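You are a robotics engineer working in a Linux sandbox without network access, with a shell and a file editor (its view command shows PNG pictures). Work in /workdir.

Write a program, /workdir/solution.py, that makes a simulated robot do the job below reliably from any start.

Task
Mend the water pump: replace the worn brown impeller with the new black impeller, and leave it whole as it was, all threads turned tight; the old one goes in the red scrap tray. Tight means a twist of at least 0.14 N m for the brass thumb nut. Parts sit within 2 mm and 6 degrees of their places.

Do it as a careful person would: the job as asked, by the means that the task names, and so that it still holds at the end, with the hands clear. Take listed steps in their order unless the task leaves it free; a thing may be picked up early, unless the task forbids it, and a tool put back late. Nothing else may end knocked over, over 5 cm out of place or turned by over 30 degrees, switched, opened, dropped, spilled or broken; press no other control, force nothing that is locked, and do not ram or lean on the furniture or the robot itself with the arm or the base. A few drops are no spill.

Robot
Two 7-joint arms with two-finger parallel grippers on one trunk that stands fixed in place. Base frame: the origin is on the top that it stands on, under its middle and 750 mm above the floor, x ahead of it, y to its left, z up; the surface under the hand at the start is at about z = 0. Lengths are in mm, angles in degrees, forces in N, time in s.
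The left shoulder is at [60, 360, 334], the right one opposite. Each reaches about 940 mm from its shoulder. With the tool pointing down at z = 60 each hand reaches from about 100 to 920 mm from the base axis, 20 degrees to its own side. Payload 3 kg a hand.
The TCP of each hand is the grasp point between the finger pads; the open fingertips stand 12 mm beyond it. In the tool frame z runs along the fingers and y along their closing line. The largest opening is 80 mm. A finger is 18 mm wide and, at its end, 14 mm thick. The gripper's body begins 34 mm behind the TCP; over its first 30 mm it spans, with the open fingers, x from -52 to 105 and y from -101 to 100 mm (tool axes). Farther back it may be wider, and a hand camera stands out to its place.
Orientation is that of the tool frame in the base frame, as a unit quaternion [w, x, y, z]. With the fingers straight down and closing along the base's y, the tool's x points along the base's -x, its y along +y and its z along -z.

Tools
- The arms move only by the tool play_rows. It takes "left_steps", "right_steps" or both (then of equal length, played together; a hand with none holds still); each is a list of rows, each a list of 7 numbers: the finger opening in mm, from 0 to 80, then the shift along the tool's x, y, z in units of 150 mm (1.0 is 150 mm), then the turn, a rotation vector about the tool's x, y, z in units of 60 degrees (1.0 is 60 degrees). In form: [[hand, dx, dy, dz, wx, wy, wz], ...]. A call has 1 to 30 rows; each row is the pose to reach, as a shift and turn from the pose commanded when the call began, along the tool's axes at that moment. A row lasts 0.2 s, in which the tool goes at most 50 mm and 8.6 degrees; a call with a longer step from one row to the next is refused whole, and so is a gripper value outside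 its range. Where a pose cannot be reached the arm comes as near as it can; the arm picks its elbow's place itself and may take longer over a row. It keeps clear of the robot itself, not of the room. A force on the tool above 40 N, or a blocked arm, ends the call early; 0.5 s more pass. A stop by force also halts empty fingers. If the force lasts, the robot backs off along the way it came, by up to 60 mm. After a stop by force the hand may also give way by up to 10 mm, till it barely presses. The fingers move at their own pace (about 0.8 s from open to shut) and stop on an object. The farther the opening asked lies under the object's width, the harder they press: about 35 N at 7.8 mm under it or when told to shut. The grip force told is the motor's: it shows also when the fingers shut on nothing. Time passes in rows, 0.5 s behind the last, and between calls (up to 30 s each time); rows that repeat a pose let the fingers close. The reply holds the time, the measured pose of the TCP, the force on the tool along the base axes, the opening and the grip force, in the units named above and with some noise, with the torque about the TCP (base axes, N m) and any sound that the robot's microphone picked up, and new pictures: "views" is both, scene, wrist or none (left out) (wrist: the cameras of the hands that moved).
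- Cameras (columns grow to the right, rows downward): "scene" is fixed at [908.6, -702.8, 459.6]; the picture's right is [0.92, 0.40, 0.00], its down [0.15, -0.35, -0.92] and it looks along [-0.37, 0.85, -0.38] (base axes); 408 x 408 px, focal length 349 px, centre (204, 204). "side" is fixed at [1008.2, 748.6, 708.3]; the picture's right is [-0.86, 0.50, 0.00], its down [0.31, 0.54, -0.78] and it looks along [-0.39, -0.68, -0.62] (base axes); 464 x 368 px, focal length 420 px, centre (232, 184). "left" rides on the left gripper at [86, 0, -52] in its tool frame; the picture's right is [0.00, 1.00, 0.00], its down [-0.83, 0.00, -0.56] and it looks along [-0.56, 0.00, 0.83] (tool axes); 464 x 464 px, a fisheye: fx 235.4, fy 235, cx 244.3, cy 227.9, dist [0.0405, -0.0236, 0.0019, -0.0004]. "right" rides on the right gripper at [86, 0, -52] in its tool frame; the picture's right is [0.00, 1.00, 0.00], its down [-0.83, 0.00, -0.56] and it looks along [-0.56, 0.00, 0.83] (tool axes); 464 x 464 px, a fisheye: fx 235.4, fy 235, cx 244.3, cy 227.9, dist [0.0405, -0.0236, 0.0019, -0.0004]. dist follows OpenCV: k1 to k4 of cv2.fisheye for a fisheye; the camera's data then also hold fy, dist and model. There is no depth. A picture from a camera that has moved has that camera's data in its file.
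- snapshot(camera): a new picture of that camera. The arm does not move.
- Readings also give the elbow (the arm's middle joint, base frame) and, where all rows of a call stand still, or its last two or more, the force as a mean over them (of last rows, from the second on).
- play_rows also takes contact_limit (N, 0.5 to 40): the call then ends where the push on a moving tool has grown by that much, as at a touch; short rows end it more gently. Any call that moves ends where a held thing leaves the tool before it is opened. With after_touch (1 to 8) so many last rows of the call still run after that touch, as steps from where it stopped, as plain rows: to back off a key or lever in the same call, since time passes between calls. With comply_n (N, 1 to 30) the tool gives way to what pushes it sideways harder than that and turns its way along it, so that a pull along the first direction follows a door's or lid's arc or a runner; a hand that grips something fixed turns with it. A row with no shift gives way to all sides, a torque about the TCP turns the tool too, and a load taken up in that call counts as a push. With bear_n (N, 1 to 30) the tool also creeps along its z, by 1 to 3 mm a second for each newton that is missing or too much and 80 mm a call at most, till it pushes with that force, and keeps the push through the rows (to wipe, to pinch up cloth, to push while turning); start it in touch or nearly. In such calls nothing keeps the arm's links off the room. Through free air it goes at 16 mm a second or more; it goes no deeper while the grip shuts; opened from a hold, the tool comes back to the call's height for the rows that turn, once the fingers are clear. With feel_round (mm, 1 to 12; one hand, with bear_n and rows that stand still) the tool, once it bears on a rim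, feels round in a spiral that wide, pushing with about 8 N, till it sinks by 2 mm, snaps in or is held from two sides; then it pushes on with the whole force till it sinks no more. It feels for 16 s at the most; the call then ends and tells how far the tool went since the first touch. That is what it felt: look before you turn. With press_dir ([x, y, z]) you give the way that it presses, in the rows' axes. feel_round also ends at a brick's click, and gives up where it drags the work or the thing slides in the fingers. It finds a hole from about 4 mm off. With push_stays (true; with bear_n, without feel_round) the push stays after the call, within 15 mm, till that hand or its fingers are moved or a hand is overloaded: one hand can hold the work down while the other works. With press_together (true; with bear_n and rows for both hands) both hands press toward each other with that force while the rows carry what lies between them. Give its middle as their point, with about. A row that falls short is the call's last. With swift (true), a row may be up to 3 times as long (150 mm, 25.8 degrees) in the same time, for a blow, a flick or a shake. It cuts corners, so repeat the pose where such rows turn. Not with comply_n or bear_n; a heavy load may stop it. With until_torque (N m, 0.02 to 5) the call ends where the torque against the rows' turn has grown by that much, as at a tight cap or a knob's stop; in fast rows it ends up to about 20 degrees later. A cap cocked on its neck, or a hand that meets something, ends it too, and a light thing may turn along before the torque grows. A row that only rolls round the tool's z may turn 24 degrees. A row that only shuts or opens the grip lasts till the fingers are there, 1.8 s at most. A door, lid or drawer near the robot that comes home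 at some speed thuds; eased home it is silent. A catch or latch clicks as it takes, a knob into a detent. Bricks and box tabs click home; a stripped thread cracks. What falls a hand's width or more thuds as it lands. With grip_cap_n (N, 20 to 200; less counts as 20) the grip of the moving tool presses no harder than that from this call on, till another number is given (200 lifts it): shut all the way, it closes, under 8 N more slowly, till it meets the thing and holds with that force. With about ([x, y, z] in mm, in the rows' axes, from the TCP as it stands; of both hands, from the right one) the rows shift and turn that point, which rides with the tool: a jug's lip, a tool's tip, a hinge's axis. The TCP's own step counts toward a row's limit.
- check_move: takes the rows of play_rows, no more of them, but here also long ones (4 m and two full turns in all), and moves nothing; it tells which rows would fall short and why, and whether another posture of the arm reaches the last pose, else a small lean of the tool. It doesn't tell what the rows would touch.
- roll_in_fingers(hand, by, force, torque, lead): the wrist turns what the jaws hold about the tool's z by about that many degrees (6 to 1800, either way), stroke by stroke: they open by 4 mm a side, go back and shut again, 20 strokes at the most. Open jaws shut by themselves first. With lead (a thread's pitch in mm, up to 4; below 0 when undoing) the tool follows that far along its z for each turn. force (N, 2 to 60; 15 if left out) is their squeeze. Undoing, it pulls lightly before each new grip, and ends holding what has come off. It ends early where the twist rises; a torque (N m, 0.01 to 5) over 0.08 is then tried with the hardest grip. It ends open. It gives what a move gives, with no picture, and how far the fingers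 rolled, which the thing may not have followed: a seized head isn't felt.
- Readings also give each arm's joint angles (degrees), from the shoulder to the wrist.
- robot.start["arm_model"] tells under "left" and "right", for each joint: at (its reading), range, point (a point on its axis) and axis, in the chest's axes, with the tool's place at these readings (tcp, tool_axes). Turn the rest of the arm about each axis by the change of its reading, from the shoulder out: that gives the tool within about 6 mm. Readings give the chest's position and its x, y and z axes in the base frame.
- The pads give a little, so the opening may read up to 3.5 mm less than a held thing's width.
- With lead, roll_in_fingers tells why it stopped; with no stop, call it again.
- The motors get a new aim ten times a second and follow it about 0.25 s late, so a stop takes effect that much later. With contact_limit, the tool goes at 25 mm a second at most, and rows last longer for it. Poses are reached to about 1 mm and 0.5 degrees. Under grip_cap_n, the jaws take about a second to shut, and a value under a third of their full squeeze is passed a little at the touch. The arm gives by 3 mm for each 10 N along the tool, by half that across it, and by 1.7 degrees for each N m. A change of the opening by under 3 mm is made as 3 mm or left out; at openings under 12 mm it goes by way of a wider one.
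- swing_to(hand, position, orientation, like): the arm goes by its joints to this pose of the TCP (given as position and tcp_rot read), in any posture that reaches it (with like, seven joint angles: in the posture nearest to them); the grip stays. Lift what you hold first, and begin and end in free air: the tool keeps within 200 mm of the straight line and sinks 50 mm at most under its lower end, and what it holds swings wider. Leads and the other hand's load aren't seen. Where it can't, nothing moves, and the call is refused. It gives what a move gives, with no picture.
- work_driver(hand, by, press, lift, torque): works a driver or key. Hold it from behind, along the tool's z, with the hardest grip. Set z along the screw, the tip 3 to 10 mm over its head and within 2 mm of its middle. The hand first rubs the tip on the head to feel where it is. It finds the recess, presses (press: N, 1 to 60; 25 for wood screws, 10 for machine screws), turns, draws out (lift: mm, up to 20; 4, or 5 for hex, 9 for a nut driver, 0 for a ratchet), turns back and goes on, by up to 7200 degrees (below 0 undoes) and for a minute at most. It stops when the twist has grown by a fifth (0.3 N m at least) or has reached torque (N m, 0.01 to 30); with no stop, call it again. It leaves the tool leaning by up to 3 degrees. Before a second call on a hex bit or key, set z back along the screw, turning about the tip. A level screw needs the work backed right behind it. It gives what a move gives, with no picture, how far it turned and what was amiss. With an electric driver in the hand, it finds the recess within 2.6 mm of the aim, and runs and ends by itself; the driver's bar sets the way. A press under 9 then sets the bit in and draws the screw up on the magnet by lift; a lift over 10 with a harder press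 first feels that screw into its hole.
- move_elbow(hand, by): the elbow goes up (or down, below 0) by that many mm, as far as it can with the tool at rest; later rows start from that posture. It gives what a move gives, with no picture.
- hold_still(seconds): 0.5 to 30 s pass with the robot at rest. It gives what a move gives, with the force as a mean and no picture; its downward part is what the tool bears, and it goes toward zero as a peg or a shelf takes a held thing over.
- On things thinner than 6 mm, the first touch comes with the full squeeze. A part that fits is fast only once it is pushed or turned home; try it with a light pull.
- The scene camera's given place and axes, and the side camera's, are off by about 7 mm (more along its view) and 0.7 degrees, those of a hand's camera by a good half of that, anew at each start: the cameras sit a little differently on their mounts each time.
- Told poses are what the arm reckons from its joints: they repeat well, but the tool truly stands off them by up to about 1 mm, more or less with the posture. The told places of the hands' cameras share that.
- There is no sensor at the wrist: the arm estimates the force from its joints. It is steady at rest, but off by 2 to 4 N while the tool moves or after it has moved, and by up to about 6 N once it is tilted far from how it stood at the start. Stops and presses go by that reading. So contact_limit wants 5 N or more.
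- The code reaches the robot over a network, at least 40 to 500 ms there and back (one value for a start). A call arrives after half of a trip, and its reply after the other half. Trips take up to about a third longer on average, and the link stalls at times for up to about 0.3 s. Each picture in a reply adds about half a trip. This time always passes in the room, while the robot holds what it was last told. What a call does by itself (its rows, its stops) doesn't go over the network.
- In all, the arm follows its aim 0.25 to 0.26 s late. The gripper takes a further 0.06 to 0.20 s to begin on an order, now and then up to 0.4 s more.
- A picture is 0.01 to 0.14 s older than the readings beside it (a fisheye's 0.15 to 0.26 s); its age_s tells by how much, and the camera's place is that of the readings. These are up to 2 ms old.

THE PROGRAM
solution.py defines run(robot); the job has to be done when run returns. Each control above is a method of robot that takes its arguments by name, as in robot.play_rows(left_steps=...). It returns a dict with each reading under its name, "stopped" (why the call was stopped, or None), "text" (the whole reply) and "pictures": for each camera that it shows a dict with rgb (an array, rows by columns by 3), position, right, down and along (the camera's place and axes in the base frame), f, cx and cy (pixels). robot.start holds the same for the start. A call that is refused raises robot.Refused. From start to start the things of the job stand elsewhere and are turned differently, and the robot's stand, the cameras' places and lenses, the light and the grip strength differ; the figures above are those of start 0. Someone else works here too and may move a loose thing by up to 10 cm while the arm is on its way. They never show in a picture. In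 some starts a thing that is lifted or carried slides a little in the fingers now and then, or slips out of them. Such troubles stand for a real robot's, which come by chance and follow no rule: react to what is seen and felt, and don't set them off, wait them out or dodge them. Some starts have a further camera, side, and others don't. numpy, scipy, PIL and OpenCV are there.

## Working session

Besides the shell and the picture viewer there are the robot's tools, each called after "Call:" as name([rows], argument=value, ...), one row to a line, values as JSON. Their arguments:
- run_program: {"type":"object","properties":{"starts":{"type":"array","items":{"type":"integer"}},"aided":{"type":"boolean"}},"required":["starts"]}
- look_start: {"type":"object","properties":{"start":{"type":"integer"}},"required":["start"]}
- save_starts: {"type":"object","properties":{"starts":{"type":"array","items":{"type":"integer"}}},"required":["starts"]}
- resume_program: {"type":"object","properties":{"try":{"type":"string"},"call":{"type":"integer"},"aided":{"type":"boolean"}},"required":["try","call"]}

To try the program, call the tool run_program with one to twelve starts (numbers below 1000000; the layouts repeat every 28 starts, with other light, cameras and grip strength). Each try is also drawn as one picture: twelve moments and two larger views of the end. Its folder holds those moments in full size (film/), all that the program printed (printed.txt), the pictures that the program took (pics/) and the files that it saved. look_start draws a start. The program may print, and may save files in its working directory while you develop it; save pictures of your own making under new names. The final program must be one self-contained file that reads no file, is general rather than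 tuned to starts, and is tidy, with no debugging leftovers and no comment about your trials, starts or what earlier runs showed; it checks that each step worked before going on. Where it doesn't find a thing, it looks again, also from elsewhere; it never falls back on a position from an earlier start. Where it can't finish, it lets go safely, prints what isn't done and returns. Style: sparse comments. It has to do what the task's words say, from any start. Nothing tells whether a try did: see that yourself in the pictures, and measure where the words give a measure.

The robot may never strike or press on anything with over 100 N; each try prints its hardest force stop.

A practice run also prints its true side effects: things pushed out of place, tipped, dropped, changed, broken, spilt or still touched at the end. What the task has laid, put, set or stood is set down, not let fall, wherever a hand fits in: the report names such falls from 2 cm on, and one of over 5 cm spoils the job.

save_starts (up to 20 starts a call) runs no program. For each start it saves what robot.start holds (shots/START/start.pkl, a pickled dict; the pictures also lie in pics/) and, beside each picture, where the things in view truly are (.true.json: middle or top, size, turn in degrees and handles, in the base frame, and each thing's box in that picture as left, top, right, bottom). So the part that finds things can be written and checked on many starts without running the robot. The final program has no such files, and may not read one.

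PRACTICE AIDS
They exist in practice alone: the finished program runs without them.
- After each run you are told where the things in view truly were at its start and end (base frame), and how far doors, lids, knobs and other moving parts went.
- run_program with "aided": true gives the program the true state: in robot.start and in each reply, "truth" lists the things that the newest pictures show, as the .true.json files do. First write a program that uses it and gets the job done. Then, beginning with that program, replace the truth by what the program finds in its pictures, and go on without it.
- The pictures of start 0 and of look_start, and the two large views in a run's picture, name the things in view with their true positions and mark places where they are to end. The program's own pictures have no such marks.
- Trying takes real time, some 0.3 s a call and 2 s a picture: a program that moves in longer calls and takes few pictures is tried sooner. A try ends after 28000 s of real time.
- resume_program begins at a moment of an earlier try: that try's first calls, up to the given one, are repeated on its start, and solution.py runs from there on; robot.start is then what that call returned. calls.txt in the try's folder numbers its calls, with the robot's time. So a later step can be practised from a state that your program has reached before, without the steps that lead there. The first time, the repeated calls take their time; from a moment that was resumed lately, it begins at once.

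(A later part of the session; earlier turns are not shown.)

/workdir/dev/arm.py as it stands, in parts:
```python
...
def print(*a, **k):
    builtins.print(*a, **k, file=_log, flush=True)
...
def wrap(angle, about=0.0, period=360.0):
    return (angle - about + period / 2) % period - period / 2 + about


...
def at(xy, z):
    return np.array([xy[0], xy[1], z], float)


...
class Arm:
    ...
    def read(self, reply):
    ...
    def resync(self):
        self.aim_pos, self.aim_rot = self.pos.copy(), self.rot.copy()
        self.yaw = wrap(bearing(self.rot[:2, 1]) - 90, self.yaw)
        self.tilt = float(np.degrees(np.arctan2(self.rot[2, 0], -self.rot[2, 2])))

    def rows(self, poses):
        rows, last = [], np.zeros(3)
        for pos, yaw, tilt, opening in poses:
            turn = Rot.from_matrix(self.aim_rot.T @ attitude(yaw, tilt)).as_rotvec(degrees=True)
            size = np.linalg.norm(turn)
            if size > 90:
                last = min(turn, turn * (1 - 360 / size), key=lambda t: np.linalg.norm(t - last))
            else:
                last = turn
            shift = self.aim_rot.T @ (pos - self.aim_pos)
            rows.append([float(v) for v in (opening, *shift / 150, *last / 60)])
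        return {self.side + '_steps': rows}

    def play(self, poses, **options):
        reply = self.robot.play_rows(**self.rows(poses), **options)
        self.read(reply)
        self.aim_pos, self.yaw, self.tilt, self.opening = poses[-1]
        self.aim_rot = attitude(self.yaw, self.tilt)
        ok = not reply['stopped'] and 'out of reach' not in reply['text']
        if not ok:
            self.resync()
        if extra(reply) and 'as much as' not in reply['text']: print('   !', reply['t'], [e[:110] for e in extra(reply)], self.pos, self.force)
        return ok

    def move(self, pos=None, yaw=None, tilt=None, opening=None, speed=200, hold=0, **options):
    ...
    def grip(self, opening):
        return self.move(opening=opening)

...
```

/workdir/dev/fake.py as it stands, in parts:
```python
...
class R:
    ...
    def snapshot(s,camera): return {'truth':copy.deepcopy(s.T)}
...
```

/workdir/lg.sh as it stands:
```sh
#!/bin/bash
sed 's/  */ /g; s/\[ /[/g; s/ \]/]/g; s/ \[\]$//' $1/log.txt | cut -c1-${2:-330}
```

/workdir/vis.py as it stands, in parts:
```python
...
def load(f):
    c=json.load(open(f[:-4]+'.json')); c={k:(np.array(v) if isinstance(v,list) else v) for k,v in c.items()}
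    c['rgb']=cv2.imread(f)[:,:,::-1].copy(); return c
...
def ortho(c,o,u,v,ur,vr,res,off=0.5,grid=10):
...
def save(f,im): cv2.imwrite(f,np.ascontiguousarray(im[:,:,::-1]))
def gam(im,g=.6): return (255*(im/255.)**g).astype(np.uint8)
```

```bash
cd /workdir; ./lg.sh runs/013_start28 190 | grep -A12 "took worn" | head -22 | cut -c1-190; for s in 28 29 30 35 45 49; do echo == $s; ./lg.sh runs/013_start$s 170 | grep "spun\|pull" | awk '{if($1=="pull") printf "P%s ", $3; else printf "%s/%s ", $(NF-1),$NF}'; echo;  ./lg.sh runs/013_start$s 150 | grep "SLIP\|lies\|MOVED\|tight\|not seen" | head -8; done
```

```text
 took worn impeller t 366.4 p [440.6 136.6 58.] e [2.28 -1.49 -1.] [-0.38 -0.31 -0.32] y 147/45 f [3.2 0.4 3.] T [-0.61 0.39 -0.49] w 46.5 gf 40.0 q [45 45 20 100 -69 68 -39]
 spot worn impeller (-40, 88) [-35. 95.]
 put worn impeller t 376.5 p [413.2 -104.9 25.9] e [1.2 0.1 0.9] [-0.09 0.28 -0.21] y 0/45 f [-1.8 -3.5 6.7] T [0.25 0.18 0.04] w 46.5 gf 40.2 q [18 37 10 118 15 68 18]
 MOVED worn impeller [410. -105.] [414.0, -105.0, 20.0] -7.0 0
 took worn impeller t 395.0 p [410.7 -106.1 28.5] e [-3.3 -1.1 2.5] [-0.26 0.01 -0.23] y -59/0 f [0.5 -0.3 1.4] T [0.16 -0.14 -0.09] w 30.8 gf 38.6 q [35 37 16 118 -21 28 8]
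 MOVED worn impeller [414. -105.] [411.0, -107.0, 20.0] -9.0 0
 took worn impeller t 403.3 p [408.3 -107.5 28.5] e [-2.7 -0.5 2.5] [-0.04 0.16 -0.33] y -59/0 f [1.9 -1.3 0.5] T [0.28 0.06 -0.08] w 30.8 gf 36.5 q [35 37 17 117 -21 28 8]
 took worn impeller t 411.1 p [405.9 -108.7 27.9] e [-3.1 -0.7 1.9] [-0.14 0.22 -0.08] y -61/0 f [0.2 -1.5 2.1] T [0.18 -0.09 0.04] w 31.1 gf 32.9 q [35 37 17 117 -22 28 7]
 took worn impeller t 418.7 p [404.3 -110.6 28.3] e [-2.7 -0.6 2.3] [-0.04 0.16 -0.09] y -63/0 f [0. -1.5 1.2] T [0.13 -0.05 -0.09] w 30.4 gf 40.2 q [35 38 17 117 -22 28 6]
Traceback (most recent call last):
 File "solution.py", line 515, in run
 try: Job(robot).work()
 ~~~~~~~~~~~~~~~^^
 File "solution.py", line 503, in work
 self.scrap(worn)
 ~~~~~~~~~~^^^^^^
 File "solution.py", line 465, in scrap
 load = self.take(arm, part, lambda: self.free_yaws(arm, part, part.yaw + 90, 60, -60), 0)
 File "solution.py", line 327, in take
 raise Lost('could not take ' + part.name)
<run_path>.Lost: could not take worn impeller
== 28
52.0/26 53.0/-60 55.0/-164 55.0/-46 P0 P0 P0 54.0/-80 55.0/50 P1 P0 
 MOVED worn impeller [410. -105.] [414.0, -105.0, 20.0] -7.0 0
 MOVED worn impeller [414. -105.] [411.0, -107.0, 20.0] -9.0 0
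== 29
52.0/44 53.0/-7 55.0/-91 55.0/119 P0 P0 P0 P0 
== 30
52.0/87 54.0/93 55.0/158 55.0/148 P0 P0 P0 P0 
 MOVED worn impeller [405. -205.] [402.0, -209.0, 20.0] -20.0 0
 SLIP worn impeller t 382.6 p [397.5 -208.3 45.1] e [-1.5 0.7 -0.9] [0.36 0.3 -0.02] y -72/0 f [-1.3 1.7 0.9] T [-0.11 0.05 -0.08] w 32.8 gf 31.9 q [4
 lies at [398. -209.] 9.0 15.0 0 pump [456. 7.]
 MOVED worn impeller [398. -209.] [391.0, -212.0, 20.0] -23.0 0
== 35
51.0/1 53.0/-94 55.0/-130 55.0/37 P0 P0 P0 P0 
== 45
51.0/-132 53.0/131 54.0/-90 55.0/144 P0 P0 P0 P0 
== 49
52.0/40 53.0/0 55.0/-1 55.0/-104 P0 P0 P0 P0 P0 
 SLIP nut t 148.5 p [484.6 -495.3 68.7] e [0. 0. 0.] [0. 0. 0.] y -0/0 f [1.6 1.1 0.1] T [-0.01 0.43 -0.01] w 0.0 gf 31.5 q [-16 15 -1 147 1 18 -18]
 MOVED nut [485. -495.] [488.0, -466.0, 19.0] 68.0 0
 lies at [488. -466.] 9.0 68.0 0 pump [527. -85.]
 SLIP nut t 276.0 p [505.7 -25.5 109.] e [0. 0. 0.] [0. 0. 0.] y 164/0 f [-1.2 -0.6 -0.2] T [0.09 0.15 0.05] w 0.0 gf 31.0 q [-7 30 43 124 -34 38 -104
 lies at [504. -25.] 55.0 -7.0 0 pump [527. -85.]
```

```bash
cd /workdir && cat > ds.py <<'EOF'
import json,glob,numpy as np
from vis import *
def frames(run):
    m=json.load(open(f'{run}/meta.json'))
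    fs=sorted(f for f in glob.glob(f'{run}/pics/*.png') if not f.split('/')[-1].startswith('000'))
    assert len(fs)>=len(m),(len(fs),len(m))
    for a,f in zip(m,fs): a['file']=f
    return m
def true(a,key): return [t for t in a['truth'] if key in t['name']]
def top(c,P,z,r=40,res=.25,yaw=0,grid=0):
    u=np.array([np.cos(np.radians(yaw)),np.sin(np.radians(yaw)),0]); v=np.array([u[1],-u[0],0])
    return gam(ortho(c,[P[0],P[1],z],u,v,(-r,r),(-r,r),res,grid=grid),.7)
def sheet(f,ims,cols):
    h,w=ims[0].shape[:2]; ims=list(ims)+[np.zeros_like(ims[0])]*(-len(ims)%cols)
    save(f,np.vstack([np.hstack(ims[i:i+cols]) for i in range(0,len(ims),cols)]))
EOF
python3 - <<'EOF'
from ds import *
ims=[]
for r in (28,30,45,35):
    m=frames(f'runs/013_start{r}')
    a=[a for a in m if a['tag']=='put worn impeller'][0]; t=true(a,'brown')[0]
    ims.append(top(load(a['file']),t['centre'],31,36,.24,t['yaw']))
m=frames('runs/013_start28'); a=[a for a in m if a['tag']=='take worn impeller' and a['side']=='left'][0]
ims.append(cv2.resize(load(a['file'])['rgb'][60:360,90:390],(300,300)))
sheet('tmp/a.png',ims,5)
EOF
```

```text
(no output)
```

View /workdir/tmp/a.png

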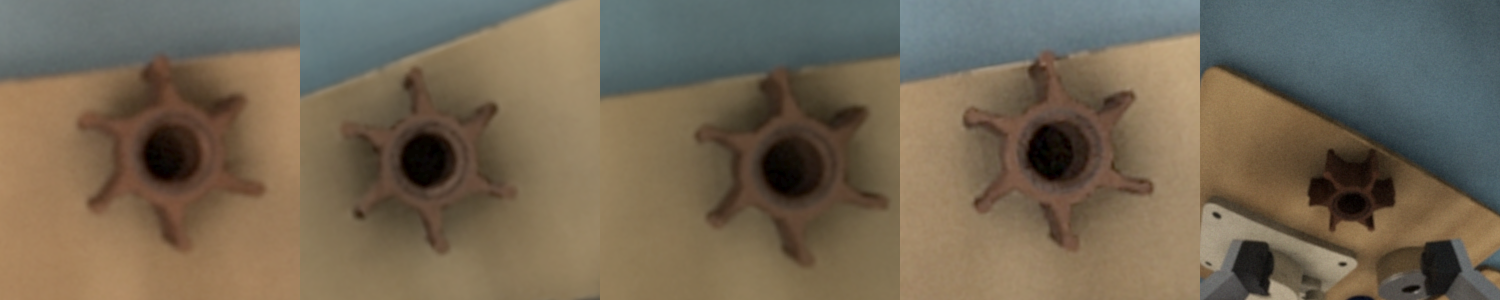

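```bash
cd /workdir && python3 - <<'EOF'
s=open('dev/arm.py').read()
s=s.replace('''        if not ok:
            self.resync()
''','''        if not ok:
            self.resync()
        elif trim:
            self.trim()
''')
s=s.replace("def play(self, poses, **options):","def play(self, poses, trim=False, **options):")
s=s.replace('''    def rows(self, poses):''','''    def trim(self):
        """In free air the measured pose scatters about the commanded one: lean the estimate toward it."""
        miss = self.pos - self.aim_pos
        self.aim_pos = self.aim_pos + miss * (0.5 if np.linalg.norm(miss) < 1.5 else 0.9)
        self.aim_rot = Rot.from_rotvec(0.4 * Rot.from_matrix(self.rot @ self.aim_rot.T).as_rotvec()).as_matrix() @ self.aim_rot

    def rows(self, poses):''')
open('dev/arm.py','w').write(s)
EOF
cat > dev/e10.py <<'EOF'
def run(robot):
    a, l = Arm(robot, 'right'), Arm(robot, 'left')
    l.move([480, 560, 340])
    get = lambda o: [t for t in o['truth'] if t['name'] == 'black impeller'][0]
    t = get(robot.start); y0 = wrap(t['yaw'] - 90, -30, 60)
    a.move(at(t['centre'], 120), y0, opening=64, trim=True)
    for k in range(0, 190, 10):
        t = get(robot.snapshot(camera='right')); yaw = wrap(t['yaw'] + k + 90, 40, 180)
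        a.move(at(t['centre'], 60), yaw, trim=True); a.move(at(t['centre'], t['foot_top_z'][0] + 19), speed=100, trim=True)
        a.grip(0); w = a.width; a.move(hold=3); u = get(robot.snapshot(camera='right'))
        print(k, w, a.width, 'turned', u['yaw'] - t['yaw'], np.array(u['centre']) - t['centre'], u['size'], a.pos - a.aim_pos)
        a.grip(64); a.move(at(t['centre'], 60), trim=True)
EOF
cat dev/arm.py dev/e10.py > solution.py; grep -h "took worn" runs/01[23]*/log.txt | grep "/45" | sed 's/.* w \([0-9.]*\).*/\1/' | tr '\n' ' '
```

```text
46.6 46.4 46.4 46.5 46.5 46.4 46.4 46.3 46.5 
```

Call:
run_program(starts=[6], aided=true)

```text
start 6: the program ran to its end; ended at 161 s after 155 calls; force stops 1, the hardest at 40 N; side effects: pump impeller is still touched; picture: runs/014_start6/film.png
truly, at the start (base frame, mm): water pump base middle [574.0, 108.0, 63.0], turned 113.0 degrees; black impeller middle [708.0, -255.0, 11.0], turned 84.0 degrees; cream pump housing middle [574.0, 108.0, 59.0], turned 113.0 degrees; blue slinger ring middle [574.0, 108.0, 81.0], turned 113.0 degrees; brass thumb nut middle [556.0, 47.0, 59.0], turned 113.0 degrees; brass thumb nut middle [518.0, 139.0, 59.0], turned 113.0 degrees; brass thumb nut middle [630.0, 78.0, 59.0], turned 113.0 degrees; brass thumb nut middle [592.0, 170.0, 59.0], turned 113.0 degrees; red scrap tray top [535.0, 394.0, 4.0], turned 91.0 degrees; red scrap tray middle [535.0, 394.0, 15.0], turned 91.0 degrees; new part board middle [660.0, -170.0, 11.0], turned 96.0 degrees; pump board middle [445.0, -200.0, 5.0], turned 90.0 degrees
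truly, at the end (base frame, mm): water pump base middle [574.0, 108.0, 63.0], turned 113.0 degrees; black impeller middle [681.0, -248.0, 52.0], turned 107.0 degrees; cream pump housing middle [574.0, 108.0, 59.0], turned 113.0 degrees; blue slinger ring middle [574.0, 108.0, 81.0], turned 113.0 degrees; brass thumb nut middle [556.0, 47.0, 59.0], turned 113.0 degrees; brass thumb nut middle [518.0, 139.0, 59.0], turned 113.0 degrees; brass thumb nut middle [630.0, 78.0, 59.0], turned 113.0 degrees; brass thumb nut middle [592.0, 170.0, 59.0], turned 113.0 degrees; red scrap tray top [535.0, 394.0, 4.0], turned 91.0 degrees; new part board middle [665.0, -168.0, 11.0], turned 92.0 degrees; pump board middle [445.0, -200.0, 5.0], turned 90.0 degrees; used spark plug middle [426.0, 745.0, 45.0], turned 0.0 degrees; used spark plug middle [390.0, 745.0, 45.0], turned 0.0 degrees; red scrap tray middle [535.0, 394.0, 15.0], turned 91.0 degrees; spark plug block middle [426.0, 745.0, 15.0], turned 0.0 degrees
```

```bash
cd /workdir && ./lg.sh runs/014_start6 120
```

```text
0 37.8 37.5 turned 0.0 [1. 1. 0.] [43.0, 48.0, 22.0] [0.7 0.3 0.03]
10 37.8 37.8 turned 10.0 [0. 0. -3.] [43.0, 48.0, 22.0] [-0.1 0.25 0.]
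20 30.6 30.3 turned 1.0 [-1. 1. 0.] [43.0, 48.0, 22.0] [-0.02 0.93 0.31]
 ! 30.1 ['stopped in row 3 (right hand): the force on the tool passed its limit at 40 N (the readings are from after the
30 30.9 30.9 turned 0.0 [0. 0. 0.] [43.0, 48.0, 22.0] [1. -0.4 0.1]
40 30.6 30.6 turned -2.0 [0. 0. 0.] [43.0, 48.0, 22.0] [0.2 0.15 0.1]
50 38.4 38.7 turned 10.0 [-1. -8. 0.] [43.0, 48.0, 22.0] [0.1 0.15 -0.1]
60 37.5 37.5 turned 0.0 [0. 0. 0.] [43.0, 48.0, 22.0] [0.05 -0.25 -0.2]
70 37.8 37.8 turned 10.0 [0. 0. 1.] [43.0, 48.0, 22.0] [0.05 -0.1 0.4]
80 30.0 30.0 turned 2.0 [0. 0. 0.] [43.0, 48.0, 22.0] [-0.05 0. -0.2]
90 30.9 30.9 turned 0.0 [0. 0. 0.] [43.0, 48.0, 22.0] [0.1 -0.15 0.4]
100 30.6 30.6 turned -2.0 [0. 0. 0.] [43.0, 48.0, 22.0] [0. -0.2 0.35]
110 31.2 31.2 turned -10.0 [0. 0. 0.] [43.0, 48.0, 22.0] [0.1 -0.2 0.1]
120 37.8 37.8 turned 0.0 [0. 0. 0.] [43.0, 48.0, 22.0] [0. -0.15 -0.3]
130 27.9 27.6 turned 10.0 [1. -1. 0.] [43.0, 48.0, 22.0] [-0.1 -0.05 0.15]
140 30.9 30.3 turned 2.0 [0. 0. 0.] [43.0, 48.0, 22.0] [0.1 0.05 -0.05]
150 31.2 30.9 turned 0.0 [0. 0. 0.] [43.0, 48.0, 22.0] [-0.2 -0.05 0.15]
160 30.3 30.3 turned -1.0 [0. 0. 0.] [43.0, 48.0, 22.0] [-0.1 -0.05 0.1]
170 33.3 33.3 turned -10.0 [0. 0. 0.] [43.0, 48.0, 22.0] [-0.15 0. 0.]
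180 36.9 36.9 turned 0.0 [0. 0. 0.] [43.0, 48.0, 22.0] [0.15 -0.05 -0.15]
```

```bash
cd /workdir; ls; ls dev runs; wc -l dev/*.py *.py; cat dev/arm.py
```

```text
dev
ds.py
kin.py
lg.sh
mos.py
pics
runs
shots
solution.py
start0
tab.py
tmp
vis.py
dev:
arm.py
e1.py
e10.py
e2.py
e3.py
e4.py
e5.py
e6.py
e7.py
e8.py
e9.py
fake.py
job1.py
lib0.py
lib1.py
world.py

runs:
003_start0
004_start0
005_start0
006_start0
006_start28
007_start0
007_start2
008_start0
008_start2
009_start0
009_start2
009_start3
009_start4
009_start5
009_start6
010_start0
011_start0
011_start19
011_start2
011_start4
012_start28
012_start29
012_start30
012_start34
012_start35
012_start45
012_start47
012_start49
013_start28
013_start29
013_start30
013_start35
013_start45
013_start49
014_start6
  118 dev/arm.py
   22 dev/e1.py
   12 dev/e10.py
   13 dev/e2.py
   19 dev/e3.py
   37 dev/e4.py
   45 dev/e5.py
   62 dev/e6.py
   32 dev/e7.py
   30 dev/e8.py
   86 dev/e9.py
   35 dev/fake.py
  334 dev/job1.py
   37 dev/lib0.py
   55 dev/lib1.py
   73 dev/world.py
   15 ds.py
   44 kin.py
   18 mos.py
  130 solution.py
   10 tab.py
   29 vis.py
 1256 total
import numpy as np, cv2, time, json
from collections import namedtuple
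from scipy.ndimage import maximum_filter1d
from scipy.spatial.transform import Rotation as Rot
np.set_printoptions(suppress=True, precision=2, linewidth=200)
import builtins
_log = open('log.txt', 'w')
def print(*a, **k):
    builtins.print(*a, **k, file=_log, flush=True)
def extra(o): return [l for l in o['text'].split('\n') if not l.startswith(('left_', 'right_', 'chest', 't:', 'right joints', 'left joints', 'stops so far'))]


def wrap(angle, about=0.0, period=360.0):
    return (angle - about + period / 2) % period - period / 2 + about


def unit(angle):
    return np.array([np.cos(np.radians(angle)), np.sin(np.radians(angle))])


def bearing(v):
    return float(np.degrees(np.arctan2(v[1], v[0])))


def at(xy, z):
    return np.array([xy[0], xy[1], z], float)


def attitude(yaw, tilt=0.0):
    """Tool axes: fingers down, camera opposite to yaw, then tilted so that the camera is on top."""
    return Rot.from_euler('ZY', [yaw, 180 + tilt], degrees=True).as_matrix()


class Arm:
    def __init__(self, robot, side):
        self.robot, self.side = robot, side
        self.sign = 1 if side == 'left' else -1
        self.shoulder = np.array([60.0, 360.0 * self.sign])
        self.opening, self.yaw = 80.0, 0.0
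        self.read(robot.start)
        self.resync()

    def read(self, reply):
        w, x, y, z = reply[self.side + '_tcp_rot']
        self.reply = reply
        self.pos = np.array(reply[self.side + '_position'], float)
        self.rot = Rot.from_quat([x, y, z, w]).as_matrix()
        self.force = np.array(reply[self.side + '_force'], float)
        self.torque = np.array(reply[self.side + '_ft_torque'], float)
        self.width = float(reply[self.side + '_gripper_width'])

    def resync(self):
        self.aim_pos, self.aim_rot = self.pos.copy(), self.rot.copy()
        self.yaw = wrap(bearing(self.rot[:2, 1]) - 90, self.yaw)
        self.tilt = float(np.degrees(np.arctan2(self.rot[2, 0], -self.rot[2, 2])))

    def trim(self):
        """In free air the measured pose scatters about the commanded one: lean the estimate toward it."""
        miss = self.pos - self.aim_pos
        self.aim_pos = self.aim_pos + miss * (0.5 if np.linalg.norm(miss) < 1.5 else 0.9)
        self.aim_rot = Rot.from_rotvec(0.4 * Rot.from_matrix(self.rot @ self.aim_rot.T).as_rotvec()).as_matrix() @ self.aim_rot

    def rows(self, poses):
        rows, last = [], np.zeros(3)
        for pos, yaw, tilt, opening in poses:
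            turn = Rot.from_matrix(self.aim_rot.T @ attitude(yaw, tilt)).as_rotvec(degrees=True)
            size = np.linalg.norm(turn)
            if size > 90:
                last = min(turn, turn * (1 - 360 / size), key=lambda t: np.linalg.norm(t - last))
            else:
                last = turn
            shift = self.aim_rot.T @ (pos - self.aim_pos)
            rows.append([float(v) for v in (opening, *shift / 150, *last / 60)])
        return {self.side + '_steps': rows}

    def play(self, poses, trim=False, **options):
        reply = self.robot.play_rows(**self.rows(poses), **options)
        self.read(reply)
        self.aim_pos, self.yaw, self.tilt, self.opening = poses[-1]
        self.aim_rot = attitude(self.yaw, self.tilt)
        ok = not reply['stopped'] and 'out of reach' not in reply['text']
        if not ok:
            self.resync()
        elif trim:
            self.trim()
        if extra(reply) and 'as much as' not in reply['text']: print('   !', reply['t'], [e[:110] for e in extra(reply)], self.pos, self.force)
        return ok

    def move(self, pos=None, yaw=None, tilt=None, opening=None, speed=200, hold=0, **options):
        start = np.r_[self.aim_pos, self.yaw, self.tilt]
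        end = np.r_[self.aim_pos if pos is None else pos,
                    self.yaw if yaw is None else yaw, self.tilt if tilt is None else tilt]
        opening = self.opening if opening is None else opening
        way = end - start
        count = int(max(1, np.ceil(np.linalg.norm(way[:3]) / (0.2 * speed)), np.ceil(np.hypot(*way[3:]) / 8)))
        steps = [start + way * min(i / count, 1) for i in range(1, count + hold + 1)]
        return self.follow([(s[:3], s[3], s[4], opening) for s in steps], **options)

    def follow(self, poses, **options):
        size = 30 if abs(poses[-1][1] - self.yaw) < 160 else 20
        return all(self.play(poses[i:i + size], **options) for i in range(0, len(poses), size))

    def reaches(self, targets):
        """Whether straight moves through (position, yaw, tilt) targets stay in reach."""
        poses, last = [], np.r_[self.aim_pos, self.yaw, self.tilt]
        for target in targets:
            end = np.r_[target]
            count = int(abs(end[3] - last[3]) // 45) + 1
            poses += [(s[:3], s[3], s[4], self.opening) for s in np.linspace(last, end, count + 1)[1:]]
            last = end
        return 'short' not in self.robot.check_move(**self.rows(poses))['text']

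    def grip(self, opening):
        return self.move(opening=opening)

    def show(s, tag=''):
        o = s.reply
        print(tag, 't', o['t'], 'p', s.pos, 'e', s.pos - s.aim_pos, Rot.from_matrix(s.rot @ s.aim_rot.T).as_rotvec(degrees=True), 'y %.0f/%.0f' % (s.yaw, s.tilt), 'f', s.force, 'T', s.torque, 'w', s.width, 'gf', o[s.side+'_gripper_force'], 'q', np.round(o[s.side + '_joint angles']).astype(int))
```

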